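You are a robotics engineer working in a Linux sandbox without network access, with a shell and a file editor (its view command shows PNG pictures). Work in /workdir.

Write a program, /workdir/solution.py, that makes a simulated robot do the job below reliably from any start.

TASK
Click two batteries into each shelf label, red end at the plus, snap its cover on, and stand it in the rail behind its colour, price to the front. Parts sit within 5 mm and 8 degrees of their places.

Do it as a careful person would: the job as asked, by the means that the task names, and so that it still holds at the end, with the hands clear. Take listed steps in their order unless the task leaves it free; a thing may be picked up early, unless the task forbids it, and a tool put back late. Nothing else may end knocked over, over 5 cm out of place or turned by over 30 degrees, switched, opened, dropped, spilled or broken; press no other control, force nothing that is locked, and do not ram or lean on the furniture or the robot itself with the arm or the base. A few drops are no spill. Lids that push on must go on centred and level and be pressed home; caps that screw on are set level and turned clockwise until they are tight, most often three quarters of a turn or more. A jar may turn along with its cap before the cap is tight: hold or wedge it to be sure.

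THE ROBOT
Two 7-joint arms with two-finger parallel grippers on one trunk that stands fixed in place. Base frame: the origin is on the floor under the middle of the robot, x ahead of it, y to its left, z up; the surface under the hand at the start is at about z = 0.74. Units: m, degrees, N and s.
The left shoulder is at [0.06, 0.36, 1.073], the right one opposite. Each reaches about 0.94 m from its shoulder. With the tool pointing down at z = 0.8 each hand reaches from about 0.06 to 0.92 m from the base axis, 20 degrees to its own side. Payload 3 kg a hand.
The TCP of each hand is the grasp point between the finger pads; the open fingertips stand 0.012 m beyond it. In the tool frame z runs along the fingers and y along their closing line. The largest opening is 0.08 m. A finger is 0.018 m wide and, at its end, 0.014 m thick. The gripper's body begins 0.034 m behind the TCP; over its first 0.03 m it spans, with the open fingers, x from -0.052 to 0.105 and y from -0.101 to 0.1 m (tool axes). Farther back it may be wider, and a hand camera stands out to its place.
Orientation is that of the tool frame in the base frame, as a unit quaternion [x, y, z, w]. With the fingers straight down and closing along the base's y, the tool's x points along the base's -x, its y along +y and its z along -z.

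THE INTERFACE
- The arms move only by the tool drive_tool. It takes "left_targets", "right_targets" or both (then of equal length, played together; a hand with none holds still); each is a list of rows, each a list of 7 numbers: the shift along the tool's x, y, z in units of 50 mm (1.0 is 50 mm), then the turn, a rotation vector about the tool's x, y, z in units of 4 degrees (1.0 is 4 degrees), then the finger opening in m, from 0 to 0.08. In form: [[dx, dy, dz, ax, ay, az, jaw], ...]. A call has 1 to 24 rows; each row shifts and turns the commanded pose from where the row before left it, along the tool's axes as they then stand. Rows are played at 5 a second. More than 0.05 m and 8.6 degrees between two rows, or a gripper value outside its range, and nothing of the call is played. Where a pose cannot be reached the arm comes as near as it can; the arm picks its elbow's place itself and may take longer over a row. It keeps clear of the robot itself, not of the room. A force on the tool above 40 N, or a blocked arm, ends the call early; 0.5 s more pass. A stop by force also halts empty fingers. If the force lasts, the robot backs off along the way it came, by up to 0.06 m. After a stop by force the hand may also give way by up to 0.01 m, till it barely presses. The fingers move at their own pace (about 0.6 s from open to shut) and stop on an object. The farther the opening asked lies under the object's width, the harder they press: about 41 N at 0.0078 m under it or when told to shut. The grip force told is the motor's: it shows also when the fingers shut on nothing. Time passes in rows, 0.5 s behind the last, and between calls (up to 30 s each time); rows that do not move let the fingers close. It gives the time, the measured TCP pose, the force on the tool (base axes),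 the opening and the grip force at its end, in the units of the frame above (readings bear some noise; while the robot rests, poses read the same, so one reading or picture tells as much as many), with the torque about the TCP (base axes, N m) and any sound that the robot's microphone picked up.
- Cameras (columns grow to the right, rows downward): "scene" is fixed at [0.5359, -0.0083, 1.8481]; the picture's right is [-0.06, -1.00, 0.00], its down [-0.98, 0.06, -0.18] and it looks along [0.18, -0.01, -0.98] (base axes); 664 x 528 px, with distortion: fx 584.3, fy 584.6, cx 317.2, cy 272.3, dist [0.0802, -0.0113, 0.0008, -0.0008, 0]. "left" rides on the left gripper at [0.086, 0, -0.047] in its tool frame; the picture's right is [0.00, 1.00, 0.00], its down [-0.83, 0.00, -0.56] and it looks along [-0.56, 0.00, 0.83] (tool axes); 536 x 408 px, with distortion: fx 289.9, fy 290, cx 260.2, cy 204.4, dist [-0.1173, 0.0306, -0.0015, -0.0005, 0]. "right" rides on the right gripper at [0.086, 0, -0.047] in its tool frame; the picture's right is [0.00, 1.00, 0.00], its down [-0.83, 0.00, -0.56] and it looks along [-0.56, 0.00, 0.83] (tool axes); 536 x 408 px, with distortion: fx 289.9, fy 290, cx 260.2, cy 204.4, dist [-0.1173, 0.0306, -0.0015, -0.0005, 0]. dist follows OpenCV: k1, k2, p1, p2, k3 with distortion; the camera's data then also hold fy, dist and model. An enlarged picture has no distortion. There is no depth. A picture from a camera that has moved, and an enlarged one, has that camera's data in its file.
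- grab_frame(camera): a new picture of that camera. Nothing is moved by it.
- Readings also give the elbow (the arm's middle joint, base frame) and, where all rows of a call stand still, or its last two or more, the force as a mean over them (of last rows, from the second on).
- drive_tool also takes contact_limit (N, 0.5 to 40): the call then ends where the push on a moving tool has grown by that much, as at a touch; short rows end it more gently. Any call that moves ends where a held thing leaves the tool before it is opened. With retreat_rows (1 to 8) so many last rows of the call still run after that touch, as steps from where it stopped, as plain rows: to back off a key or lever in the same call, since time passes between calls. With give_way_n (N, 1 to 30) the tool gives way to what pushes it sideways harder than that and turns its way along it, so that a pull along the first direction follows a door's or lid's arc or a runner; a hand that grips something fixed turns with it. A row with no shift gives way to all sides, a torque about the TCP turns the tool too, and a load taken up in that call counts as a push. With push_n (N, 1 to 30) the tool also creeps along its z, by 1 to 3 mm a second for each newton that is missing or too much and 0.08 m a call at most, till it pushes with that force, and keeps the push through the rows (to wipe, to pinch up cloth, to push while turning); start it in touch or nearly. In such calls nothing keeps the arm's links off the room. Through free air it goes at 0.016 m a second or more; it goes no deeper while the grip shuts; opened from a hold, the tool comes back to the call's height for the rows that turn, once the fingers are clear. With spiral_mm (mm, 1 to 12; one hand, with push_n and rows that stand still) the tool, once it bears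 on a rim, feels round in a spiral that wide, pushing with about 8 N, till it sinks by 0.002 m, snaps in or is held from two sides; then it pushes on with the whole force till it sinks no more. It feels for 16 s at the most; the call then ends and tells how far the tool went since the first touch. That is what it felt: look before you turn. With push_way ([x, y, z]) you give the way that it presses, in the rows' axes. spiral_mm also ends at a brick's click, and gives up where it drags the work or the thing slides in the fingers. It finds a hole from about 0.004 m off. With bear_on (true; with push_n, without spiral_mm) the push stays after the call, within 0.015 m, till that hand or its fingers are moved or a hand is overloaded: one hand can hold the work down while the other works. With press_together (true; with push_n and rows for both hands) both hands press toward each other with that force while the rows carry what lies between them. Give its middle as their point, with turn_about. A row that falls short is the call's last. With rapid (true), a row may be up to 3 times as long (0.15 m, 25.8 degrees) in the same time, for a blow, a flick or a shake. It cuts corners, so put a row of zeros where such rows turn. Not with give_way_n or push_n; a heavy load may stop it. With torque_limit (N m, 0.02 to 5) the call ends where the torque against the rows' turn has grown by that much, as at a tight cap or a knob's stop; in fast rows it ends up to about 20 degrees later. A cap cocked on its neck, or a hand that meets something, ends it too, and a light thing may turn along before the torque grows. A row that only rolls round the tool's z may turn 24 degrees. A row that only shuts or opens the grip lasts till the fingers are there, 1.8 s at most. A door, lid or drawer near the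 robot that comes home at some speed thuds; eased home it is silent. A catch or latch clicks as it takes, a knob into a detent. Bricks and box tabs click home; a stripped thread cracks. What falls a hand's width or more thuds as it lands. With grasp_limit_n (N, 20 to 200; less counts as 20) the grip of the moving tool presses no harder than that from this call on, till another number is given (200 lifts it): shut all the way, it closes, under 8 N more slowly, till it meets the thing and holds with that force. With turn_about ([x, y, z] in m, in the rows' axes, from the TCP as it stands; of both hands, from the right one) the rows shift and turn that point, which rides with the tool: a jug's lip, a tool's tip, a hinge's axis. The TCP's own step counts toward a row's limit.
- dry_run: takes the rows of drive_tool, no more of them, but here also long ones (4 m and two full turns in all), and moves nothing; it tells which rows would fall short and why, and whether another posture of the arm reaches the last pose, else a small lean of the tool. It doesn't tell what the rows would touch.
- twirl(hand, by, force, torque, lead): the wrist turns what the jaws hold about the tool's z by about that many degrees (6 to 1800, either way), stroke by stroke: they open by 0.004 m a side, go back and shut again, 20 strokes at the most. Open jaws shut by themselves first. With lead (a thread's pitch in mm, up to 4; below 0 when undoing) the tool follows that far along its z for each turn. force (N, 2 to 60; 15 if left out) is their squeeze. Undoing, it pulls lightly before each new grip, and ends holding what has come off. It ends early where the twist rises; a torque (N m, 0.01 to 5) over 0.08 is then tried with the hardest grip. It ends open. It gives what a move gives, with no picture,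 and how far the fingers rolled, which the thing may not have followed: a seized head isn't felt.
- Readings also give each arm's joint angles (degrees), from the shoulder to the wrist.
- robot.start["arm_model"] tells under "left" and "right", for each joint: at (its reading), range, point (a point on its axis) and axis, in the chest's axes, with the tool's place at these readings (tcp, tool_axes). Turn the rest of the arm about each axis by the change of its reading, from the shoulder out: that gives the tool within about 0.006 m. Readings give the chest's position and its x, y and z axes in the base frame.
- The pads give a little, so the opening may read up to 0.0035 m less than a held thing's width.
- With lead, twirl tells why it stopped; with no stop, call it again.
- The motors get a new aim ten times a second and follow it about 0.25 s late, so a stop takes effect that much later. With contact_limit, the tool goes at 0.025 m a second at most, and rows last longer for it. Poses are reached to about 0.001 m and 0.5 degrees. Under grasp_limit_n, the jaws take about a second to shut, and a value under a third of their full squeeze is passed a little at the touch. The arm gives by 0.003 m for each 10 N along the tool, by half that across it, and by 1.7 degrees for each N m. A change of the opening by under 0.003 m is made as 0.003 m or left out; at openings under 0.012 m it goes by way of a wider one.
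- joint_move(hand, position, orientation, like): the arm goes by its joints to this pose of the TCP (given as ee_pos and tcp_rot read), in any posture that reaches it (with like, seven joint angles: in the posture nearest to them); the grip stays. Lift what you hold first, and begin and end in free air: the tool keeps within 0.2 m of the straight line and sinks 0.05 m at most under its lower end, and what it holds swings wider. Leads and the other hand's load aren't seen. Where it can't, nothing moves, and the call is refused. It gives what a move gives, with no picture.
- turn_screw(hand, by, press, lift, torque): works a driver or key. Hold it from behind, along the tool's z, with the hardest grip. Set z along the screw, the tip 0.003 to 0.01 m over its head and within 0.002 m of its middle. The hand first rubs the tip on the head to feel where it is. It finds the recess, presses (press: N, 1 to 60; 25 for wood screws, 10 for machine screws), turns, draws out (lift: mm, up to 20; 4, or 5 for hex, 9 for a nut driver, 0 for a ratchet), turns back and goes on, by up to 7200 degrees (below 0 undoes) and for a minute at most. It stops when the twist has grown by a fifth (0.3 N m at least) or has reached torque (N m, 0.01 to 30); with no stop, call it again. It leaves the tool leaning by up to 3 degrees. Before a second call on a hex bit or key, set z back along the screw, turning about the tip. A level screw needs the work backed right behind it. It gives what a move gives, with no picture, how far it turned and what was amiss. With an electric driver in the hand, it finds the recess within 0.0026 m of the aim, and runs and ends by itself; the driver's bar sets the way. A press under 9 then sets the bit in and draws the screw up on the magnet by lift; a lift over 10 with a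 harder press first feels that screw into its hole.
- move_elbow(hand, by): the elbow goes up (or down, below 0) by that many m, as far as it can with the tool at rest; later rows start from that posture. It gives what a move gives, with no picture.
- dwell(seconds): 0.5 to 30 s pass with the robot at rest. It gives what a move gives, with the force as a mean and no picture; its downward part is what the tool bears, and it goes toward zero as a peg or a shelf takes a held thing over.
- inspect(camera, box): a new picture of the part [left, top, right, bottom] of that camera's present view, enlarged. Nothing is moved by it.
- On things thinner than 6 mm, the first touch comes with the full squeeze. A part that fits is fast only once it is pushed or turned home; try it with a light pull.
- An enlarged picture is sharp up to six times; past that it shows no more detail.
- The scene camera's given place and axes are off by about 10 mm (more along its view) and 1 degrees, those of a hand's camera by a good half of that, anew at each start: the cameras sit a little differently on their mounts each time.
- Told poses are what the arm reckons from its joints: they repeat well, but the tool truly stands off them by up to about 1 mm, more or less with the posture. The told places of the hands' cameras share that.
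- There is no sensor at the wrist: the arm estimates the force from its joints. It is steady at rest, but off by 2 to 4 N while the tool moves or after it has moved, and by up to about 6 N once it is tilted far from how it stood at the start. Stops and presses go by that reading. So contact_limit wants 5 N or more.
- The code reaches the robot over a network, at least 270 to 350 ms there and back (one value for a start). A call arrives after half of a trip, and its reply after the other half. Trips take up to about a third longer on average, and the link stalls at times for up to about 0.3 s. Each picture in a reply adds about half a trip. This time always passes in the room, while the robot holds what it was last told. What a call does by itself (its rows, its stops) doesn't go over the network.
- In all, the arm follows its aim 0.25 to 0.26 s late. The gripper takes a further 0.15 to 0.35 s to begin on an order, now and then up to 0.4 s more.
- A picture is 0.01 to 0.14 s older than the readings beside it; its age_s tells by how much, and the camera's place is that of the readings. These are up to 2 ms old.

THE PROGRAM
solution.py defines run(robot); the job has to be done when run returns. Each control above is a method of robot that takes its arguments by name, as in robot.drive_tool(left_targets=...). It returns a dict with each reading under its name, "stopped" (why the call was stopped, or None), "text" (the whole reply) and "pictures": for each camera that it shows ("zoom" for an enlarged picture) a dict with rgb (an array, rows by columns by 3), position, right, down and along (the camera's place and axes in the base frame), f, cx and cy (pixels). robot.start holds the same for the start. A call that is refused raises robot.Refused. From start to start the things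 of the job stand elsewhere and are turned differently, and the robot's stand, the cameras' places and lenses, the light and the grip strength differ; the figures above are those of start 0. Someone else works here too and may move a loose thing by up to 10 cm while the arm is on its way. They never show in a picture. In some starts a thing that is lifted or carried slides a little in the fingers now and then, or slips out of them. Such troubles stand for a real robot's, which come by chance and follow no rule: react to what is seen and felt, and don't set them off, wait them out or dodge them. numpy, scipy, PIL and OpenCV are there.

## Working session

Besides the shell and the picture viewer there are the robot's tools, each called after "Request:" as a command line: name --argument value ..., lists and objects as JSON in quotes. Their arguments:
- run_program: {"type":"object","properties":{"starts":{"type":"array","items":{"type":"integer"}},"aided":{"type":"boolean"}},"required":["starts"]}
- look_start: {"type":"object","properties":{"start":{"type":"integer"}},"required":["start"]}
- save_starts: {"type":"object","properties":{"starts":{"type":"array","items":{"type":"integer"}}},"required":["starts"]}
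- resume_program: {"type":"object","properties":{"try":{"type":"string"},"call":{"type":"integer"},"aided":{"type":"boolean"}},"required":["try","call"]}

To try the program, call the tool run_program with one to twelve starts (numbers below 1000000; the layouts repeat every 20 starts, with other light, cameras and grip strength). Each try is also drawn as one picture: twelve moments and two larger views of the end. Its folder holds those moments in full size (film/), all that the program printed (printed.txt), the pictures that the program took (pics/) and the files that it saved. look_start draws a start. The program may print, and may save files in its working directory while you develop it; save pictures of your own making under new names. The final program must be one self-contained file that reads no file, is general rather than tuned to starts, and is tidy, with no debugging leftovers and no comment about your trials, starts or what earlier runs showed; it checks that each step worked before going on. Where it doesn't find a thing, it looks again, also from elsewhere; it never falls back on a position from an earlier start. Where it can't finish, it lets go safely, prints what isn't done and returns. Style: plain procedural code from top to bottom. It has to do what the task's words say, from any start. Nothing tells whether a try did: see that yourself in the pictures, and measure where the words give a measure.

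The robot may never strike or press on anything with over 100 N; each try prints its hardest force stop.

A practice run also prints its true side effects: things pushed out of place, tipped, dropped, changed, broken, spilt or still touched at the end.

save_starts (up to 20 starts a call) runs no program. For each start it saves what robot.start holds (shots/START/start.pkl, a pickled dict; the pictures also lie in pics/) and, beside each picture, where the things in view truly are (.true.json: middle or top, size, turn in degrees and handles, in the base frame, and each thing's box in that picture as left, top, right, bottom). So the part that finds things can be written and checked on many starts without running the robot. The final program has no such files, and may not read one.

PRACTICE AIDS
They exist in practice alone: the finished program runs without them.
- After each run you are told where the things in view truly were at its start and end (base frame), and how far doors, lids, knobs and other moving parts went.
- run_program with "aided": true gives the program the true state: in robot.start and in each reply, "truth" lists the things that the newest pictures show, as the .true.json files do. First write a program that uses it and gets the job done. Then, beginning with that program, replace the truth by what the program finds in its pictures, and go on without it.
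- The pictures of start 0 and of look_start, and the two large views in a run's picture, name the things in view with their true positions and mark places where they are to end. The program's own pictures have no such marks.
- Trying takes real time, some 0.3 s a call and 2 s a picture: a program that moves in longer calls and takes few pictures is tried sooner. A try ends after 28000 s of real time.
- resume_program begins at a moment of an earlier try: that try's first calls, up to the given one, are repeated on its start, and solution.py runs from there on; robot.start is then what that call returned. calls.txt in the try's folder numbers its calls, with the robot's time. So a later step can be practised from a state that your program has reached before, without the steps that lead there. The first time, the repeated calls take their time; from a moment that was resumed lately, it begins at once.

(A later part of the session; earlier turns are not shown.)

```bash
cd /workdir/dev; cat src/30_motion.py src/40_scene.py
```

```text
# -------------------------------------------------------------------- motion

def note(reply):
    """Keep the readings of a reply, and tell whether its call was stopped."""
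    for hand in S.hands:
        hand.pose = frame(*reply[hand.name + "_ee_pos"])
        hand.pose[:3, :3] = Rotation.from_quat(reply[hand.name + "_tcp_rot"]).as_matrix()
        hand.width = reply[hand.name + "_gripper_width"]
        hand.push = reply[hand.name + "_wrist_force"][2]
        hand.joints = np.array(reply[hand.name + "_joint angles"])
    heard = [line for line in reply.get("text", "").splitlines() if "heard" in line]
    S.snapped |= any("snap" in line for line in heard)
    S.popped |= any("pop" in line for line in heard)
    return bool(reply.get("stopped"))


def bearing(hand, pose):
    """A tool's lean (a level rotation vector), its spin, and the wrist's twist from its middle."""
    axis = np.cross((0, 0, -1), pose[:3, 2])
    lean = unit(axis) * np.arctan2(norm(axis), -pose[2, 2])
    middle = heading(pose[:3, 3] - hand.shoulder) - 45 * hand.side
    twist = wrap(heading(-cv2.Rodrigues(-lean)[0] @ pose[:3, 0]) - middle)
    return lean, middle + twist, twist


def spare_reach(hand, pose):
    """How much farther the wrist could go; it lies behind the TCP, off the tool's axis towards the shoulder."""
    shoulder = carry(inv(pose), hand.shoulder)
    return ARM_LENGTH - np.hypot(shoulder[2] + 0.21, norm(shoulder[:2]) - 0.088)


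def ease(hand, pose):
    """How easily the arm takes a pose: 1 and more is comfortable, below 0 is out of reach."""
    return min(spare_reach(hand, pose) / 0.04, (150 - abs(bearing(hand, pose)[2])) / 25)


def poses_between(hand, start, goal, stride):
    """Poses along a straight line, turning the way that stays inside the wrist's range."""
    first, last = (np.r_[pose[:3, 3], lean, spin] for pose in (start, goal)
                   for lean, spin, _ in [bearing(hand, pose)])
    span = last - first
    count = int(max(norm(span[:3]) / stride, (np.degrees(norm(span[3:6])) + abs(span[6])) / 8)) + 1
    return [nudge(each[:6]) @ pointing(spin=each[6]) for each in np.linspace(first, last, count + 1)]


def drive(hand, goals, stride=0.04, rest=False, **options):
    """Go through these poses, and tell whether the arm was stopped on the way.

    The rows start from the measured pose, so each call takes out the error of the last.
    """
    steps = []
    for start, goal in zip([hand.pose] + goals, goals):
        if not alike(start, goal, 1e-6, 1e-3):
            poses = poses_between(hand, start, goal, stride)
            steps += [difference(*pair) for pair in zip(poses, poses[1:])]
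    rows = [np.r_[step[:3] / 0.05, np.degrees(step[3:]) / 4, min(hand.opening, WIDEST)].tolist()
            for step in steps + [np.zeros(6)] * (2 if rest else 0)]
    hand.parked = False
    for first in range(0, len(rows), 24):
        if note(S.robot.drive_tool(**{hand.name + "_targets": rows[first:first + 24]}, **options)):
            return True
    return False


def check_grips():
    for hand in S.hands:
        if hand.load and hand.width < hand.span - 0.005:
            thing, hand.load = hand.load, None
            raise Setback(f"the {thing.name} has slipped out of the {hand.name} hand")


def move(hand, *goals, stride=0.04, rest=False):
    stopped = drive(hand, list(goals), stride, rest)
    check_grips()
    if stopped:
        raise Setback(f"the {hand.name} arm was stopped on its way")
    if not alike(hand.pose, goals[-1], 0.015, 6):
        raise Setback(f"the {hand.name} arm did not get where it should")


def raised(pose, height):
    """A pose lifted to at least this height over the board."""
    return frame(z=max(0.0, S.board_top + height - pose[2, 3])) @ pose


def travel(hand, goal):
    """Go to a pose in free air, over all that is in the way; a load is kept low, so that it cannot fall far."""
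    goal = frame(*unit((hand.shoulder - goal[:3, 3])[:2]) * max(0, 0.005 - spare_reach(hand, goal))) @ goal
    body = finger_boxes(hand.width) + finger_boxes(hand.opening) + palm_boxes()
    body += moved(hand.load.model.boxes, hand.hold) if hand.load else []
    others = obstacles(hand.load) + [level_with(0.015)]
    for height in np.arange(0.03 if hand.load else 0.065, 0.19, 0.005):
        start, end = raised(hand.pose, height), raised(goal, height)
        if all(clearance(moved(body, pose), others) > 0.01 for pose in poses_between(hand, start, end, 0.02)):
            break
    move(hand, start, end, goal, stride=0.02 if hand.load else 0.045, rest=True)


def feel_to(hand, goal, way=(0, 0, -1), distance=0.025):
    """Close in on a pose along this way, gently; tells how far short a touch has ended it."""
    way = np.array(way, float)
    before = frame(*-distance * way) @ goal
    for _ in range(3):
        if not alike(hand.pose, before, 0.0015, 0.8):
            move(hand, before, stride=0.02)
    for short, stride in ((0.008, 0.005), (0.002, 0.0025), (0.0, 0.0025)):
        if drive(hand, [frame(*-short * way) @ goal], stride, contact_limit=8):
            break
    check_grips()
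    return (goal[:3, 3] - hand.pose[:3, 3]) @ way


def grip(hand, opening):
    hand.opening = min(opening, WIDEST)
    note(S.robot.drive_tool(**{hand.name + "_targets": [[0, 0, 0, 0, 0, 0, hand.opening]]},
                            grasp_limit_n=SQUEEZE))


def swing(hand, goal, elbow_out=0):
    """Go to a pose in free air by the joints, if that can be done, with the elbow this far to the side."""
    like = hand.first_joints + elbow_out * np.array([0.7 * hand.side, 1, -hand.side, 0, 0, 0, 0])
    with suppress(S.robot.Refused):
        note(S.robot.joint_move(hand=hand.name, position=goal[:3, 3].tolist(), like=like.tolist(),
                                orientation=Rotation.from_matrix(goal[:3, :3]).as_quat().tolist()))


def park(hand):
    """Take a hand out of the way, and untwist its arm."""
    if hand.parked:
        return
    goal = pointing(0.42, 0.43 * hand.side, S.board_top + 0.24)
    if hand.joints[3] < 25:       # an elbow that has bent the wrong way cannot draw the hand in
        swing(hand, goal)
    move(hand, raised(hand.pose, 0.135), goal)
    if np.abs(hand.joints - hand.first_joints)[[2, 4]].max() > 30:
        swing(hand, goal)
    hand.parked = True


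def make_room_for(hand):
    park(S.left if hand is S.right else S.right)



# --------------------------------------------------------------------- scene
# A thing has a pose, a model, the ways it usually lies ("rests"), the ways it
# may lie on something else ("perches"), how far it can be turned either way,
# and the ways to take it ("grasps").

FACE_UP = frame(z=PLATE[2] + COVER[2], roll=180)


def grasps_at(tips, width, offsets, cost=0.0):
    """Ways to close the fingers along y with their tips at this pose; the plainest cost least."""
    return [Record(width=width, cost=cost + 12 * abs(offset) + abs(lean) / 50,
                   pose=tips @ pointing(offset, 0, 0.00015 * abs(lean), spin, lean) @ frame(z=-FINGERTIP))
            for lean in (0, 20, -20) for offset in {sign * each for each in offsets for sign in (1, -1)}
            for spin in (0, 180)]


def tipped(model, rests, pitches, rolls=()):
    """These rests, tipped either way by these angles, with the lowest edge on the ground."""
    tips = [frame(pitch=each) for each in pitches] + [frame(roll=each) for each in rolls]
    turns = [way @ rest for tip in tips for way in (tip, inv(tip)) for rest in rests]
    return [frame(z=-carry(turn, model.edges["point"])[:, 2].min()) @ turn for turn in turns]


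def new_battery(pose=None):
    model, tips = battery_model(), frame(z=-0.0013)
    grasps = (grasps_at(tips, 2 * BATTERY_RADIUS, (0, 0.008, 0.015, 0.022))
              + grasps_at(frame(roll=16) @ tips, 2 * BATTERY_RADIUS, (0, 0.008), 0.3)
              + grasps_at(frame(roll=-16) @ tips, 2 * BATTERY_RADIUS, (0, 0.008), 0.3)
              + grasps_at(frame(z=-0.0025, yaw=90), BATTERY_LENGTH + 0.001, (0, 0.004), 1.2))
    heights = CRADLE_AXIS, BATTERY_RADIUS, PLATE[2] + BATTERY_RADIUS + BATTERY_REST
    return Record(kind="battery", name="battery", tone="blue", pose=pose, model=model, turn=180, grasps=grasps,
                  rests=[frame(z=height) for height in heights], perches=tipped(model, [frame()], (16, 32)))


def new_cover(pose=None):
    grasps = [grasp for height, cost in ((0.0032, 0), (0.007, 0.3), (0.01, 0.6))
              for yaw, width in ((0, COVER[1]), (90, COVER[0]))
              for grasp in grasps_at(frame(z=height, yaw=yaw), width, (0, 0.012, 0.022), cost + yaw / 900)]
    return Record(kind="cover", name="cover", tone="slate", pose=pose, model=cover_top_model(), turn=90,
                  rests=[frame()], grasps=grasps,
                  perches=[frame(z=0.013)] + tipped(cover_model(), [frame()], (16,), (16,)))


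def new_label(colour):
    tag = Record(kind="rail", name=f"{colour} tag", tone=colour, pose=None, model=tag_model(colour),
                 turn=48, rests=[frame(z=TAG_HEIGHT)], perches=[])
    label = Record(kind="label", name=f"{colour} label", tone=colour, pose=None, turn=180,
                   tag=tag, done=False)
    return equip(label, [], False)


def equip(label, filled, covered):
    """Note which parts a label has; its looks, rests and grasps follow from that."""
    label.filled, label.covered = filled, covered
    label.model = label_model(label.tone, filled, covered)
    label.rests = [frame(), FACE_UP] if covered else [frame()]
    angles = (18, 50, 85) if covered else (16,)
    label.perches = ([frame(z=0.013) @ rest for rest in label.rests]
                     + tipped(label.model, label.rests, angles, angles))
    tips = ([frame(0.003, 0, 0.0052), frame(z=0.009, roll=180)] if covered
            else [frame(0.003, 0, 0.0023)])
    label.grasps = [grasp for each in tips for grasp in grasps_at(each, PLATE[1], (0, 0.015, 0.027))]
    if not covered:
        label.grasps += grasps_at(tips[0] @ frame(z=0.0022), PLATE[1], (0, 0.015, 0.027), 0.5)
    for each in [frame(z=0.0023)] + tips[1:]:
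        label.grasps += grasps_at(each @ frame(yaw=90), PLATE[0], (0, 0.015), 0.8)
    return label


def standing_pose(label):
    return label.tag.pose @ frame(POCKET_X - PLATE[2] / 2, 0, PLATE[0] / 2 - 0.0005, pitch=90)


def face_up(pose):
    return pose[2, 2] < 0


def loose_things():
    return S.batteries + S.covers + [label for label in S.labels if label.pose is not None and not label.done]


def known_things():
    things = S.labels + [label.tag for label in S.labels] + S.batteries + S.covers
    return [thing for thing in things if thing.pose is not None]


def bulk(thing):
    return moved(thing.model.boxes, thing.pose)


def obstacles(*ignored):
    """All that a hand has to keep clear of; the leaflet leans back somewhere behind the board."""
    foot = frame(S.board[0, 1] + LEAFLET_GAP, S.board[1].mean(), S.board_top - BOARD_THICKNESS, pitch=22)
    leaflet = moved([box((0, 0.1), (-0.33, 0.33), (0, 0.3))], foot)
    return leaflet + S.cradles + [each for thing in known_things() if thing not in ignored for each in bulk(thing)]


def level_with(height):
    """A box that fills all room up to this height over the board."""
    return box((0, 2), (-2, 2), (0, S.board_top + height))


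def plain_view(picture):
    """The view of a picture, with the camera where the picture says it is."""
    return make_view(picture, camera_pose(picture), white_balance(picture["rgb"]))


def look(hand, *things):
    """A view from a hand's camera; it is enlarged round the given things, if there are any."""
    if hand.load:
        hand.load.pose = hand.pose @ hand.hold
    camera = hand.pose @ hand.mount
    if things:
        points = np.vstack([carry(thing.pose, thing.model.edges["point"]) for thing in things])
        pixels = project(Record(**{**vars(hand.whole), "camera": camera}), points)
        size = np.array(hand.whole.rgb.shape[1::-1])
        low = np.clip(pixels.min(axis=0) - 35, 0, size - 100)
        high = np.clip(pixels.max(axis=0) + 35, low + 100, size)
        reply = S.robot.inspect(camera=hand.name, box=[int(each) for each in (*low, *high)])
        picture = reply["pictures"]["zoom"]
    else:
        picture = S.robot.grab_frame(camera=hand.name)["pictures"][hand.name]
    if hand.gains is None:
        hand.gains = white_balance(picture["rgb"])
    view = make_view(picture, camera, hand.gains,
                     grown(moved(finger_boxes(hand.width), hand.pose), 0.0015))
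    view.hand, view.tool = hand, hand.pose
    return view


def past(view, boxes):
    """The same view, knowing that these boxes hide what is behind them."""
    return Record(**{**vars(view), "blockers": view.blockers + grown(boxes, 0.001)})


def inside_board(pose):
    """How far a pose is from the nearest edge of the board; below 0 it is outside."""
    return min(*(pose[:2, 3] - S.board[:, 0]), *(S.board[:, 1] - pose[:2, 3]))


def ground_at(pose):
    return S.board_top - BOARD_THICKNESS * (inside_board(pose) < 0)


def nearest_rest(thing, pose):
    return min(thing.rests, key=lambda rest: abs(ground_at(pose) + rest[2, 3] - pose[2, 3])
               + (face_up(rest) != face_up(pose)))


def lowest_rest(thing, pose):
    return min(thing.rests, key=lambda rest: (face_up(rest) != face_up(pose), rest[2, 3]))


def possible(thing, pose):
    """Whether a loose thing can be at a pose: not inside the rail or a label, nor part of a label.

    What seems to lie well behind the board is a picture on the leaflet, unless it can have rolled there.
    """
    if thing.kind != "battery" and pose[0, 3] > S.board[0, 1] + LEAFLET_GAP:
        return False
    for label in S.labels if thing.kind != "rail" else ():
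        if label.tag.pose is not None and clearance(moved(thing.model.boxes, pose), bulk(label.tag)) < -0.004:
            return False
        if label.pose is None:
            continue
        if thing.kind == "cover" and label.covered and gap(pose, label.pose @ cover_seat()) < 0.025:
            return False
        if thing.kind == "battery":
            seats = [label.pose @ battery_seat(bay) for bay in label.filled]
            if (any(gap(pose, seat) < 0.007 and unit(pose[:2, 0]) @ seat[:2, 0] > 0.9 for seat in seats)
                    or clearance([(pose, np.zeros(3))], bulk(label)[:1]) < 0):
                return False
    return True


def credit(found):
    """What a pose and its share count for; a thing is taken to lie flat unless it clearly does not."""
    pose, share = found
    return share * (1.0 if pose is None or abs(pose[2, 2]) > 1 - 1e-9 else 0.84)


def measure(view, thing, guess):
    """Fit a thing near a guess, both as lying flat and as propped up."""
    pose, share = fit(view, thing.model, guess, (0.01, 0.01, 0.006),
                      (0 if thing.kind == "battery" else 6, 6, 8))
    ground, eye = ground_at(pose), view.camera[:3, 3]
    rest = nearest_rest(thing, pose if eye[2] < ground + 0.2 else guess)     # heights show only from close by
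    level = frame(z=ground, yaw=heading(pose[:3, 0])) @ rest
    seen, wanted = (carry(each, thing.model.edges["point"].mean(axis=0)) for each in (pose, level))
    spot = eye + (seen - eye) * (eye[2] - wanted[2]) / (eye[2] - seen[2])
    lying = fit(view, thing.model, frame(*(spot - wanted)) @ level, (0.005, 0.005, 0), (0, 0, 5), 0.002)
    propped = pose[2, 3] > ground + lowest_rest(thing, pose)[2, 3] + 0.0015
    choices = [lying, (pose, share) if propped else (lying[0], credit((pose, share)))]
    return max((each for each in choices if possible(thing, each[0])), key=credit, default=(None, 0.0))


def locate(view, thing, rests, middle, radius):
    """The best pose of a thing that lies near middle, and its agreement; earlier rests come first."""
    best = None, 0.0
    for rest in rests:
        if best[1] < SURE:
            found = max((measure(view, thing, pose) for pose in search(view, thing, rest, middle, radius)),
                        key=credit, default=best)
            best = found if found[1] > 1.08 * best[1] else best
    return best


def sight(view, thing):
    """Measure a thing that should be about where it was seen last."""
    near = [other for other in known_things() if other is not thing and gap(other.pose, thing.pose) < 0.1]
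    blocked = past(view, [each for other in near if thing.kind != "battery" for each in bulk(other)])
    best = measure(blocked, thing, thing.pose)
    for each, rests in ((blocked, thing.rests), (blocked, thing.perches), (view, thing.rests)):
        if best[1] < FOUND + 0.1 or rests is thing.rests and credit(best) < SURE + 0.05:
            other = locate(each, thing, rests, thing.pose[:3, 3], 0.03)
            best = other if credit(other) > credit(best) + 0.03 else best
    pose, share = best
    if share < GLIMPSED or share < FOUND and not alike(pose, thing.pose, 0.004, 4):
        raise Setback(f"the {thing.name} is not where it was")
    thing.pose = pose


def examine(hand, thing, viewpoint):
    """Measure a thing from close by, and return the view."""
    make_room_for(hand)
    travel(hand, viewpoint)
    view = look(hand, thing)
    sight(view, thing)
    return view


def check_parts(view, label):
    """Strike off the parts that a label is seen to lack."""
    share = agreement(view, label.model, label.pose)
    for filled in () if face_up(label.pose) else ([0, 1], [0], [1], []):
        if (set(filled) <= set(label.filled)
                and agreement(view, label_model(label.tone, filled), label.pose) > share + 0.1):
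            equip(label, filled, False)
            raise Setback(f"a part has come off the {label.name}")


def find_board(views):
    """The board's outline, from the largest green area in these views."""
    xs, ys = np.arange(0.2, 1.1, 0.005), np.arange(-0.95, 0.95, 0.005)
    green = np.max([top_view(view, xs, ys, S.board_top)[..., TONES.index("green")]
                    for view in views], axis=0)
    mask = cv2.morphologyEx((green > 0.6).astype(np.uint8), cv2.MORPH_OPEN, np.ones((3, 3)))
    count, regions = cv2.connectedComponents(cv2.dilate(mask, np.ones((21, 21))))
    if count < 2:
        raise Setback("the board is not in sight")
    rows, columns = np.nonzero(mask & (regions == np.bincount(regions[mask > 0]).argmax()))
    S.board = np.array([np.percentile(xs[rows], (0.3, 99.7)), np.percentile(ys[columns], (0.2, 99.8))])


def blobs(view, tone, width):
    """The middles of patches of a tone that are at least this wide, on and round the board."""
    cell, own = 0.002, view.camera[1, 3]
    xs = np.arange(S.board[0, 0] - 0.04, S.board[0, 1] + 0.05, cell)
    ys = np.arange(own - 0.27, own + 0.27, cell)
    mask = top_view(view, xs, ys, S.board_top + 0.01)[..., TONES.index(tone)] > 0.5
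    mask = cv2.morphologyEx(np.pad(mask, 4).astype(np.uint8), cv2.MORPH_CLOSE, np.ones((3, 3)))
    depth = cv2.GaussianBlur(cv2.distanceTransform(mask, cv2.DIST_L2, 3), (0, 0), 1.0)[4:-4, 4:-4].copy()
    middles = []
    while depth.max() * cell > width / 2 and len(middles) < 16:
        row, column = np.unravel_index(depth.argmax(), depth.shape)
        middles.append(np.array([xs[row], ys[column]]))
        cv2.circle(depth, (int(column), int(row)), int((0.02 + width) / cell), 0, -1)
    return [middle for middle in middles if abs(middle[1] - own) < 0.24]


def detect(views, thing, width, radius, wanted=1):
    """The poses at which such things show, the surest first; doubtful ones count if too few are sure."""
    spots = [(view, middle) for view in views for middle in blobs(view, thing.tone, width)]
    found = []
    for rests in (thing.rests, thing.perches):
        for view, middle in spots:
            if not any(share > SURE and norm(pose[:2, 3] - middle) < radius for pose, share in found):
                found.append(locate(view, thing, rests, middle, radius))
        poses, shares = [], []
        for pose, share in sorted(found, key=credit, reverse=True):
            if share > GLIMPSED and all(gap(pose, other) > width + 0.012 for other in poses):
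                poses.append(pose)
                shares.append(share)
        if sum(share > SURE - 0.05 for share in shares) >= wanted:
            return poses[:wanted]
    return poses


def read_rail(views):
    """Find the rail by its row of tags; the labels that stand in it go with it.

    The order of the colours is settled once all three have shown in one picture.
    """
    tags = [(view, label, pose) for view in views for label in S.labels
            for pose in detect([view], label.tag, 0.008, 0.03)]
    fits = []
    for order in S.orders:
        slots = {colour: frame(y=POCKET_PITCH * (index - 1)) for index, colour in enumerate(order)}
        rail = Record(kind="rail", rests=[frame(z=TAG_HEIGHT)],
                      model=joined([placed(tag_model(colour), slots[colour]) for colour in order]))
        for view, label, pose in tags:
            pose = measure(view, rail, pose @ inv(slots[label.tone]))[0]
            fits.append((pose, agreement(view, rail.model, pose, spared=0), order, slots))
    if surest(fits)[1] < 0.3:
        raise Setback("the rail is not in sight")
    pose, share, order, slots = surest(fits)
    if share > 0.75:
        S.orders = [order]
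    for label in S.labels:
        label.tag.pose = pose @ slots[label.tone]
        if label.done:
            label.pose = standing_pose(label)


def find_label(views, label):
    """Find a lying label. After a pop, one that does not show with its cover may have lost it."""
    for covered in (True, False) if label.covered and S.popped else (label.covered,):
        for pose in detect(views, equip(new_label(label.tone), label.filled, covered), 0.008, 0.04):
            equip(label, label.filled, covered)
            return pose
    return None


def read_scene(views):
    """Find the rail, the labels and the loose parts in the views of a survey."""
    read_rail(views)
    for label in S.labels:
        if not label.done:
            label.pose = find_label(views, label)
    bare = [label for label in S.labels if not label.covered]
    empty_bays = sum(2 - len(label.filled) for label in bare)
    S.covers = [new_cover(pose) for pose in detect(views, new_cover(), 0.03, 0.025, len(bare))]
    S.batteries = [new_battery(pose) for pose in detect(views, new_battery(), 0.004, 0.02, empty_bays)]


def calibrate(hand, views):
    """Find how the camera sits on the hand, from pictures of a label taken from several sides."""
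    for label in S.labels:
        label.pose = find_label(views, label)
    labels = [label for label in S.labels if label.pose is not None]
    if not labels:
        raise Setback("no label is in sight")
    label = min(labels, key=lambda each: norm(each.pose[:3, 3] - hand.shoulder))
    way = label.pose[:3, 3] - hand.shoulder
    outward = frame(*label.pose[:2, 3], S.board_top, yaw=heading(way) + 10 * S.variation,
                    pitch=np.interp(norm(way[:2]), (0.5, 0.78), (14, -16)))
    make_room_for(hand)
    sightings, pose = [], label.pose
    for aside, distance, spin, lean in ((0.07, 0.13, 0, 0), (-0.07, 0.13, 0, 0), (0, 0.085, 0, -18),
                                        (0, 0.09, 0, 18), (0, 0.07, 80, 0), (0, 0.07, -80, 0)):
        travel(hand, outward @ frame(pitch=-lean) @ pointing(0, aside, distance, spin))
        view = look(hand, label)
        pose, share = surest(fit(view, label.model, guess, (0.01,) * 3, (2, 2, 8), 0.008)
                             for guess in [pose] + search(view, label, frame(), pose[:3, 3], 0.03))
        if share < FOUND:
            raise Setback(f"the {label.name} is not where it was")
        sightings.append((view, match_edges(view, label.model, pose, 0.001)))

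    def errors(steps):
        off = [steps[:3] / 0.02, steps[3:6] / 0.05]
        for view, match in sightings:
            view.camera = view.tool @ hand.mount @ nudge(steps[:6])
            off.append(softened(misfit(view, match, pose @ nudge(steps[6:]))[match.found]))
        return np.concatenate(off)

    steps = least_squares(errors, np.zeros(12), x_scale=0.001).x
    errors(steps)
    label.pose = pose @ nudge(steps[6:])
    if min(agreement(view, label.model, label.pose) for view, _ in sightings) < 0.45:
        raise Setback(f"the {label.name} has moved between two pictures")
    hand.mount = hand.mount @ nudge(steps[:6])
    hand.level = S.board_top + label.pose[2, 3] - ground_at(label.pose)
    S.board_top = np.mean([each.level for each in S.hands if each.level])
    for view in views:
        view.camera = view.tool @ view.hand.mount


def survey():
    """Look along the whole board from above."""
    if S.board is None:
        find_board([plain_view(S.robot.grab_frame(camera=name)["pictures"][name])
                    for name in ("scene", "left", "right")])
    x, y = S.board.mean(axis=1) + (-0.1 + 0.035 * S.variation, 0.04 * S.variation)
    views = []
    for hand, offset in ((S.left, 0.34), (S.left, 0.11), (S.right, -0.11), (S.right, -0.36)):
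        make_room_for(hand)
        hand.opening = WIDEST
        travel(hand, pointing(x, y + offset, S.board_top + 0.2, 15 * S.variation))
        views.append(look(hand))
    find_board(views)
    for hand in (S.right, S.left):
        if hand.level is None:
            calibrate(hand, views)
    read_scene(views)


def overlook(thing):
    """The nearer hand for a thing, and a pose from which its camera sees it."""
    hand = S.left if thing.pose[1, 3] > 0 else S.right
    outward = heading(thing.pose[:3, 3] - hand.shoulder)
    back = max(0.01, norm(thing.pose[:2, 3] - hand.shoulder[:2]) - 0.76)
    return hand, pointing(*thing.pose[:2, 3], S.board_top + 0.1, outward) @ frame(back, yaw=20 * S.variation)


def look_closer():
    """Measure the loose things one by one, as some may have fallen next to or on others."""
    for thing in sorted(loose_things(), key=lambda each: (each.kind != "label", each.pose[1, 3])):
        hand, above = overlook(thing)
        try:
            view = examine(hand, thing, above)
            if thing.kind == "label":
                check_parts(view, thing)
        except Setback:
            S.batteries, S.covers = ([each for each in parts if each is not thing]
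                                     for parts in (S.batteries, S.covers))
```

```bash
cd /workdir/dev; cat src/50_steps.py
```

```text
# ------------------------------------------------------------------ handling

def fit_for(hand, pose, opening, others):
    """How well a hand can work at a pose, by reach and room, up to 1; below 0 it cannot."""
    body = moved(finger_boxes(min(opening, WIDEST)) + palm_boxes(), pose)
    ground = [box(*S.board, (0, S.board_top - 0.001)), level_with(-BOARD_THICKNESS - 0.001)]
    return min(1.0, ease(hand, pose), clearance(body, others) / 0.005, clearance(body, ground) / 0.003)


def best_way(things, seats, hands, grasps=None):
    """The hand and grasp that best take one of these things to one of these seats."""
    best = Record(score=-np.inf, margin=-np.inf)
    for thing in things:
        others = obstacles(thing)
        for hand, grasp in product(hands, sorted(grasps or thing.grasps, key=lambda each: each.cost)):
            goal = thing.pose @ grasp.pose
            cost = grasp.cost + norm(goal[:3, 3] - hand.shoulder) + gap(thing.pose, seats[0])
            cost += 0.7 * sum(alike(goal, earlier, 0.004, 10) for earlier in S.failed)
            if goal[2, 2] > -0.5 or 2 - cost < best.score:
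                continue
            taking = fit_for(hand, goal, grasp.width + GAPE, others)
            for seat in seats if taking > 0 else ():
                end = seat @ grasp.pose
                placing = fit_for(hand, end, grasp.width + RELEASE, others)
                spins = [bearing(hand, pose)[1] for pose in (hand.pose, goal, end)]
                score = (taking + placing - cost - np.abs(np.diff(spins)).sum() / 3000
                         - np.degrees(norm(bearing(hand, end)[0])) / 60)
                if placing > 0 and score > best.score:
                    best = Record(score=score, margin=min(taking, placing), hand=hand, thing=thing,
                                  grasp=grasp, seat=seat)
    return best if best.margin > 0 else None


def viewpoint(hand, goal):
    """From here the camera sees what lies at a goal, past the fingers and what they hold."""
    height, ahead = (0.03, 0.035) if hand.load else (0.055, 0.025)
    return frame(z=height) @ goal @ frame(-ahead)


def pick_up(way, seats, hands, grasps=None):
    """Look at a thing closely and take it; returns the way as it then is best."""
    for _ in range(3):
        hand, thing, S.aim = way.hand, way.thing, way.thing.pose @ way.grasp.pose
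        hand.opening = way.grasp.width + GAPE
        examine(hand, thing, viewpoint(hand, S.aim))
        way = best_way([thing], seats, hands, grasps)
        if way is None:
            raise Setback(f"no hand can take the {thing.name}")
        if way.hand is hand and alike(S.aim, thing.pose @ way.grasp.pose, 0.02, 25):
            break
    else:
        raise Setback(f"the {thing.name} does not stay in one place")
    S.aim, thing.origin = thing.pose @ way.grasp.pose, thing.pose
    take(hand, thing, way.grasp, (0, 0, -1))
    if thing.kind == "battery" and nearest_rest(thing, thing.pose) is thing.rests[0] and not perched(thing):
        S.cradles += moved([box((-0.012, 0.012), (-0.009, 0.009), (-CRADLE_AXIS, -0.0065))], thing.pose)
    move(hand, frame(z=0.02) @ hand.pose, stride=0.008)
    return way


def take(hand, thing, grasp, way):
    hand.opening = grasp.width + GAPE
    if feel_to(hand, thing.pose @ grasp.pose, way) > 0.002:
        raise Setback(f"the fingers met something on the way to the {thing.name}")
    grip(hand, 0.0)
    if hand.width > grasp.width + 0.002:      # the tips may have caught on what the thing lies in
        grip(hand, grasp.width + GAPE)
        move(hand, frame(*-0.002 * np.array(way)) @ hand.pose, rest=True)
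        grip(hand, 0.0)
    if not grasp.width - 0.004 < hand.width < grasp.width + 0.002:
        grip(hand, grasp.width + GAPE)
        raise Setback(f"the fingers did not close on the {thing.name}")
    hand.load, hand.hold, hand.span = thing, inv(grasp.pose), grasp.width


def outline(thing):
    """The model for a thing that is off the board."""
    return cover_model() if thing.kind == "cover" else thing.model


def check_load(hand, view):
    """Measure how the held thing sits between the fingers.

    A battery is seen almost end on, so only small slides of it can be measured. A cover's far edge
    is easily mistaken for one behind it, so a larger slide has to show clearly.
    """
    thing = hand.load
    model = placed(outline(thing), hand.hold)
    tilt = 0.5 if thing.kind == "cover" else 3
    pose, share = fit(view, model, view.tool, (0.003, 0.0003, 0.001), (0.3, tilt, 0.3))
    if share < SURE and thing.kind != "battery":
        slid = surest(fit(view, model, view.tool @ frame(x, 0, z, pitch=pitch),
                          (0.004, 0.001, 0.004), (3, 6, 3), 0.006)
                      for x, z, pitch in product((-0.006, 0, 0.006), (0, 0.006), (-10, 0, 10)))
        pose, share = slid if slid[1] > np.clip(share + 0.3, 0.7, 0.85) else (pose, share)
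    if share > 0.4 and (alike(pose, view.tool, 0.0015, 2) or share > agreement(view, model, view.tool) + 0.1):
        hand.hold = inv(view.tool) @ pose @ hand.hold
    thing.pose = view.tool @ hand.hold


def let_go(hand):
    hand.load.pose = hand.pose @ hand.hold
    hand.load = None
    grip(hand, hand.span + RELEASE)


def set_down(hand, seat):
    """Lower the held thing to just over its seat, and let it go there."""
    thing, S.aim = hand.load, frame(z=0.0006) @ seat @ inv(hand.hold)
    if ease(hand, S.aim) < -0.2 or feel_to(hand, S.aim) > 0.003:
        raise Setback(f"the {thing.name} cannot be set down")
    let_go(hand)
    thing.pose = seat
    move(hand, frame(z=0.016) @ hand.pose, stride=0.006)


def press_home(hand, home, way_in):
    """Press with shut fingers towards their pose at home, harder each time, until there is a snap.

    Tells whether the part is home; one with a long way in may also have been there already.
    """
    hand.opening, S.snapped = 0.0, False
    move(hand, raised(home, 0.06), frame(z=way_in + 0.003) @ home, rest=True)
    unloaded = hand.push
    drive(hand, [frame(z=-0.004) @ home], 0.0012)
    for _ in range(7):
        if S.snapped or hand.push - unloaded > 30:
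            break
        drive(hand, [frame(z=hand.pose[2, 3] - home[2, 3] - 0.0022) @ home], 0.0012)
    left_over = hand.pose[2, 3] - home[2, 3]
    drive(hand, [frame(z=0.02) @ hand.pose], 0.008)
    return S.snapped or -0.003 < left_over < way_in - 0.0045


def pass_on(label, giver, taker, grasp):
    """One hand holds a label tipped in the air, and the other takes it from there."""
    meeting = frame(min(label.origin[0, 3], label.tag.pose[0, 3] - 0.13),
                    np.clip(label.origin[1, 3], -0.3, 0.1), S.board_top + 0.11, yaw=90, pitch=55)
    make_room_for(giver)
    travel(giver, meeting @ inv(giver.hold))
    label.pose = giver.pose @ giver.hold
    taker.opening = WIDEST
    swing(taker, meeting @ grasp.pose @ frame(z=-0.13), elbow_out=70)
    travel(taker, meeting @ grasp.pose @ frame(z=-0.06))
    view = past(look(taker, label), moved(finger_boxes(giver.width), giver.pose))
    model = joined([label.model, patch(*DISPLAY, 0, "grey", facing=-1)])     # the shaded face shows little colour
    label.pose, share = surest(fit(view, model, label.pose @ frame(pitch=pitch), (0.005,) * 3, (3, 5, 3), 0.006)
                               for pitch in (0, -10, 10))
    if share < 0.33:
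        raise Setback(f"the {label.name} is not in the {giver.name} hand as it should be")
    take(taker, label, grasp, (label.pose @ grasp.pose)[:3, 2])
    giver.load = None
    grip(giver, PLATE[1] + 2 * GAPE)
    drive(giver, [giver.pose @ frame(z=-0.08)], 0.02)
    park(giver)


def back_grasp():
    """How the left hand holds a covered label."""
    return Record(pose=pointing(0.003, 0, 0.0172, 180), width=PLATE[1], cost=0.0)


def head_grasp(label, lean=None):
    """How the right hand holds a label for the rail; it leans more the farther it has to reach."""
    distance = norm(standing_pose(label)[:2, 3] - S.right.shoulder[:2])
    lean = lean or np.interp(distance, (0.72, 0.77, 0.81, 0.87), (12, 15, 22, 33))
    return Record(pose=frame(-0.029, 0, 0.005, pitch=-90) @ pointing(lean=lean), width=PLATE[1], cost=0.0)


def recover():
    """Lift the hands, put back what they still hold, and take them out of the way."""
    for hand in S.hands:
        if hand.load:
            drive(hand, [frame(z=0.025) @ hand.pose], 0.01)
        elif not hand.parked:
            drive(hand, [hand.pose @ frame(z=-0.05)], 0.015)
    check_grips()
    if S.right.load and (S.right.load.origin @ inv(S.right.hold))[2, 2] > -0.5:
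        pass_on(S.right.load, S.right, S.left, back_grasp())
    for hand in sorted(S.hands, key=lambda each: each.load is not None):
        if hand.load:
            goal = frame(z=0.001) @ hand.load.origin @ inv(hand.hold)
            travel(hand, frame(z=0.025) @ goal)
            feel_to(hand, goal)
            let_go(hand)
            move(hand, frame(z=0.016) @ hand.pose, stride=0.006)
        park(hand)


# ---------------------------------------------------------------- laying out

def for_the_rail(label, place):
    """The hand and grasp with which a covered label at this place starts for the rail."""
    return (S.right, head_grasp(label, 45)) if face_up(place) else (S.left, back_grasp())


def failures_near(place):
    return sum(gap(place, aim) < 0.035 for aim in S.failed)


def comfort(thing, place, others):
    """How well a thing at this place suits its next step; below 0 it does not."""
    margins = [1.9 - failures_near(place)]
    if thing.kind != "label":
        margins += [clearance(moved(thing.model.boxes, place), others) / 0.025 - 0.5]
    elif thing.covered:
        hand, grasp = for_the_rail(thing, place)
        ends = [place, standing_pose(thing)] if face_up(place) else [place]
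        margins += [fit_for(hand, end @ grasp.pose, grasp.width + GAPE, others) - 0.2 for end in ends]
    else:
        zone = [box((-0.060, 0.045), (-0.052, 0.052), (0.002, 0.045)),
                box((-0.125, 0.110), (-0.108, 0.108), (0.045, 0.1))]
        margins += [clearance(moved(zone, place), others) / 0.01, inside_board(place) / 0.03 - 1.7,
                    ease(S.right, place @ pointing(z=0.02))]
        margins += [ease(S.left, place @ pointing(z=0.02, spin=spin)) for spin in (90, 180, 270)]
        # With the bays pointing at the robot, a loose battery rolls along the board and not off it.
        margins += [10 * (abs(place[0, 1]) - 0.8)]
    return min(margins)


def lay_out(thing, avoided=()):
    """Lay a thing at a free place near by that suits its next step; tells whether that was possible."""
    others = obstacles(thing)
    rest = lowest_rest(thing, thing.pose)
    yaws = (90, 60, 120) if thing.kind == "label" and rest is not FACE_UP else (180, 210, 150, 0)
    places = [(frame(x, y, S.board_top, yaw) @ rest, yaws.index(yaw))
              for x in np.arange(S.board[0, 0] + 0.06, S.board[0].mean(), 0.02)
              for y in np.arange(S.board[1].mean() - 0.22, S.board[1].mean() + 0.22, 0.02) for yaw in yaws]
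    rated = [(comfort(thing, place, others), place, rank) for place, rank in places if inside_board(place) > 0.05
             and clearance(moved(thing.model.boxes, place), others + list(avoided)) > 0.01]
    rated.sort(key=lambda each: gap(each[1], thing.pose) + 0.15 * each[2] - min(each[0], 1.5))
    for place in [place for suits, place, _ in rated if suits > 0.2][:40]:
        way = best_way([thing], [place], S.hands)
        if way and way.margin > 0.15:
            way = pick_up(way, [place], S.hands)
            travel(way.hand, viewpoint(way.hand, place @ way.grasp.pose))
            check_load(way.hand, look(way.hand, thing))
            set_down(way.hand, place)
            return True
    return False


def slide_clear(thing):
    """Slide a thing that no hand can take towards free room, with the fingertips on its top."""
    others, points, S.aim = obstacles(thing), carry(thing.pose, thing.model.edges["point"]), thing.pose

    def room(shift):
        return sum(min(0.03, clearance(moved(bulk(thing), frame(*shift * part)), others),
                       inside_board(frame(*shift * part) @ thing.pose)) for part in (0.3, 0.6, 1))

    if abs(thing.pose[2, 2]) < 0.5:       # it stands on an edge, and is laid over this way
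        yaws = heading(thing.pose[:3, 2]) + np.array([0, 180])
    else:
        yaws = np.arange(0, 360, 90) + 30 * S.variation
    shift = frame(*max((0.04 * frame(yaw=yaw)[:3, 0] for yaw in yaws), key=room))
    top = points[points[:, 2] > points[:, 2].max() - 0.004]
    tips = frame(*top[:, :2].mean(axis=0), top[:, 2].max())
    ways = [(hand, tips @ pointing(spin=spin, lean=lean) @ frame(z=-FINGERTIP))
            for lean in (0, 20) for hand in S.hands for spin in range(0, 360, 30)]
    margins = [min(fit_for(hand, each, 0, others) for each in (pose, shift @ pose)) for hand, pose in ways]
    if max(margins) > 0:
        hand, pose = ways[np.argmax(margins)]
        make_room_for(hand)
        hand.opening = 0.0
        travel(hand, frame(z=0.03) @ pose)
        feel_to(hand, frame(z=0.001) @ pose)
        drive(hand, [hand.pose], rest=True, push_n=5)
        drive(hand, [shift @ hand.pose], 0.004, push_n=5)
        move(hand, frame(z=0.02) @ hand.pose, stride=0.008)
    raise Setback(f"no hand could take the {thing.name} where it lay")


def perched(thing):
    """Whether a thing lies on another one, rather than on the board or in its cradle."""
    height = thing.pose[2, 3] - ground_at(thing.pose) - nearest_rest(thing, thing.pose)[2, 3]
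    others = [each for other in known_things() if other is not thing for each in bulk(other)]
    return abs(height) > 0.001 or clearance(moved(bulk(thing), frame(z=-0.01)), others) < -0.001


# ------------------------------------------------------------------- the job

def sockets(label):
    """The places for a label's next part, each with the poses in which a part lies ready over it."""
    if len(label.filled) < 2:
        return [Record(parts=S.batteries, filled=label.filled + [bay], covered=False,
                       top=PLATE[2] + 2 * BATTERY_RADIUS, way_in=BATTERY_REST,
                       seats=[battery_seat(bay) @ frame(z=BATTERY_REST, roll=roll) for roll in (0, 12, -12)])
                for bay in (0, 1) if bay not in label.filled]
    if not label.covered:
        return [Record(parts=S.covers, filled=label.filled, covered=True,
                       top=PLATE[2] + COVER[2], way_in=COVER_REST,
                       seats=[cover_seat() @ frame(z=COVER_REST, yaw=yaw) for yaw in (0, 180)])]
    return []


def squarely_over(pose, label, socket, play):
    """Whether a part at this pose lies over a socket, the right way round."""
    offsets = [inv(label.pose @ seat) @ pose for seat in socket.seats]
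    return any(gap(offset, frame()) < play and offset[2, 3] < 0.003 and abs(heading(offset[:3, 0])) < 5
               for offset in offsets)


def bring_part(label, socket):
    """Lay one of the loose parts over a socket; returns the way it was carried."""
    if not socket.parts:
        raise Setback("a part is not in sight")
    seats = [label.pose @ seat for seat in socket.seats]
    way = best_way(socket.parts, seats, S.hands)
    if way is None and any(lay_out(part) for part in socket.parts):
        way = best_way(socket.parts, seats, S.hands)
    if way is None:
        slide_clear(socket.parts[0])
    way = pick_up(way, seats, S.hands)
    hand, seat = way.hand, inv(label.pose) @ way.seat
    travel(hand, viewpoint(hand, way.seat @ way.grasp.pose))
    view = look(hand, way.thing, label)
    check_load(hand, view)
    sight(view, label)
    set_down(hand, label.pose @ seat)
    return way


def press_in(hand, above, part, label, socket):
    """Look from above at a part that lies over its socket, press it home, and look again."""
    S.aim = part.pose
    socket.parts.remove(part)
    label.model = joined([label.model, placed(outline(part), socket.seats[0])])
    view = examine(hand, label, above)
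    seat = label.pose @ socket.seats[0]
    for depth in (0, socket.way_in):
        pose, share = fit(view, outline(part), frame(z=-depth) @ seat, (0.005, 0.005, 0.001), (0.5, 3, 5), 0.005)
        if share > 0.3 and (share < FOUND or squarely_over(pose, label, socket, 0.0025)):
            break
    else:
        raise Setback(f"the {part.name} does not lie squarely over its seat")
    S.aim = pointing(*seat[:2, 3], label.pose[2, 3] + socket.top + FINGERTIP, bearing(hand, hand.pose)[1])
    if not press_home(hand, S.aim, socket.way_in):
        raise Setback(f"the {part.name} did not snap in")
    equip(label, socket.filled, socket.covered)
    hand.opening = WIDEST
    check_parts(examine(hand, label, viewpoint(hand, S.aim)), label)


def tidy_up():
    """Press home what lies ready over its socket, and lift off what else lies on something."""
    look_closer()
    for label in S.labels:
        for socket in sockets(label) if label.pose is not None else ():
            for part in socket.parts:
                if squarely_over(part.pose, label, socket, 0.005) and gap(part.pose, S.failed[-1]) > 0.004:
                    press_in(*overlook(part), part, label, socket)
                    return tidy_up()
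    for _ in range(3):
        things = [each for each in loose_things() if perched(each) and failures_near(each.pose) < 4]
        thing = max(things, key=lambda each: bulk(each)[0][0][2, 3], default=None)
        if thing is None:
            return
        if not lay_out(thing, grown(bulk(thing), 0.02)):
            slide_clear(thing)
        survey()
        look_closer()


def choose_label():
    """The label to work on next, laid out for the work if need be."""
    labels = [label for label in S.labels if not label.done and label.pose is not None]
    if not labels:
        raise Setback("a label is not in sight")
    labels.sort(key=lambda label: (-len(label.filled) - label.covered, -label.pose[1, 3]))
    for label in labels:
        level = abs(label.pose[2, 2]) > 0.995
        if level and comfort(label, label.pose, obstacles(label)) >= 0 or lay_out(label):
            return label
    slide_clear(labels[0])


def take_by_the_head(label):
    """Get a label into the right hand; one that lies on its face is lifted and passed by the left."""
    hand, grasp = for_the_rail(label, label.pose)
    way = best_way([label], [label.pose], [hand], [grasp])
    if way is None:
        raise Setback(f"no hand can take the {label.name}")
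    pick_up(way, [label.pose], [hand], [grasp])
    S.popped = False
    if hand is S.left:
        pass_on(label, S.left, S.right, head_grasp(label))
    if S.popped:
        raise Setback(f"a part has come off the {label.name}")


def stand_in_rail(label):
    """Bring a label over its pocket from in front, look at both, and lower it in."""
    hand, tag = S.right, label.tag
    goal = standing_pose(label) @ inv(hand.hold)
    travel(hand, frame(*-0.11 * tag.pose[:2, 0], 0.02) @ goal)
    travel(hand, frame(z=0.028) @ goal)
    view = look(hand, label, tag)
    check_load(hand, view)
    sight(view, tag)
    goal = frame(z=0.001) @ standing_pose(label) @ inv(hand.hold)
    if feel_to(hand, goal, distance=0.02) > 0.003:
        note(S.robot.drive_tool(right_targets=[[0, 0, 0, 0, 0, 0, hand.opening]] * 2,
                                push_n=6, spiral_mm=3, push_way=(-hand.pose[2, :3]).tolist()))
        check_grips()
    if hand.pose[2, 3] - goal[2, 3] > 0.003:
        raise Setback(f"the {label.name} does not go into its pocket")
    let_go(hand)
    move(hand, hand.pose @ frame(z=-0.03), stride=0.008)


def check_standing(label):
    """Look at a pocket from in front, and note whether its label stands in it."""
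    hand, tag = S.right, label.tag
    label.pose, label.done, hand.opening = standing_pose(label), False, WIDEST
    make_room_for(hand)
    travel(hand, label.pose @ head_grasp(label).pose @ frame(0.02, 0, -0.072))
    view = look(hand, label, tag)
    sight(view, tag)
    pose, share = surest(fit(past(view, bulk(tag)), label.model, guess, (0.003,) * 3, (2, 4, 2))
                         for guess in (standing_pose(label), standing_pose(label) @ frame(z=0.003, pitch=3)))
    if share < GLIMPSED or not alike(pose, standing_pose(label), 0.0045, 7):
        raise Setback(f"the {label.name} does not stand in the rail")
    label.done = True


def work():
    for label in S.labels:
        if label.covered and label.pose is None:
            check_standing(label)
    while not all(label.done for label in S.labels):
        label = choose_label()
        while sockets(label):
            socket = sockets(label)[0]
            way = bring_part(label, socket)
            press_in(way.hand, viewpoint(way.hand, way.thing.pose @ way.grasp.pose), way.thing, label, socket)
        take_by_the_head(label)
        stand_in_rail(label)
        check_standing(label)
    for label in S.labels:
        check_standing(label)


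def begin(robot):
    S.robot, S.snapped, S.popped = robot, False, False
    S.board, S.board_top, S.orders = None, TABLE_TOP + BOARD_THICKNESS, list(permutations(COLOURS))
    S.left, S.right = S.hands = [
        Record(name=name, side=side, shoulder=np.array([0.06, 0.36 * side, 1.073]), opening=WIDEST,
               load=None, parked=False, level=None, gains=None)
        for name, side in (("left", 1), ("right", -1))]
    S.labels = [new_label(colour) for colour in COLOURS]
    S.batteries, S.covers, S.cradles, S.failed, S.aim = [], [], [], [frame()], frame()
    note(robot.start)
    for hand in S.hands:
        hand.first_joints, hand.whole = hand.joints, plain_view(robot.start["pictures"][hand.name])
        hand.mount = inv(hand.pose) @ hand.whole.camera


def finish():
    """Leave the hands empty and clear; what cannot be put back is lowered to the board."""
    try:
        recover()
    except (Setback, S.robot.Refused):
        for hand in S.hands:
            if hand.load:
                drive(hand, [frame(z=S.board_top - hand.pose[2, 3]) @ hand.pose], 0.005, contact_limit=6)
                let_go(hand)
            drive(hand, [raised(hand.pose, 0.2)], 0.015)


def run(robot):
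    begin(robot)
    for round_number in range(ROUNDS):
        S.variation = (0, 1, -1)[round_number % 3]      # each round looks from other places
        try:
            if round_number:
                recover()
            survey()
            if round_number:
                tidy_up()
            elif (len(S.batteries), len(S.covers), len(loose_things())) != (6, 3, 12):
                raise Setback("not every part is plainly in sight")
            work()
            break
        except (Setback, robot.Refused) as setback:
            S.failed, S.aim = S.failed + [S.aim], frame()
            print(f"Looking again: {setback}.")
    finish()
    for label in S.labels:
        if not label.done:
            print(f"Not done: the {label.name} has {len(label.filled)} batteries and "
                  f"{'its' if label.covered else 'no'} cover, and does not stand in the rail.")
```

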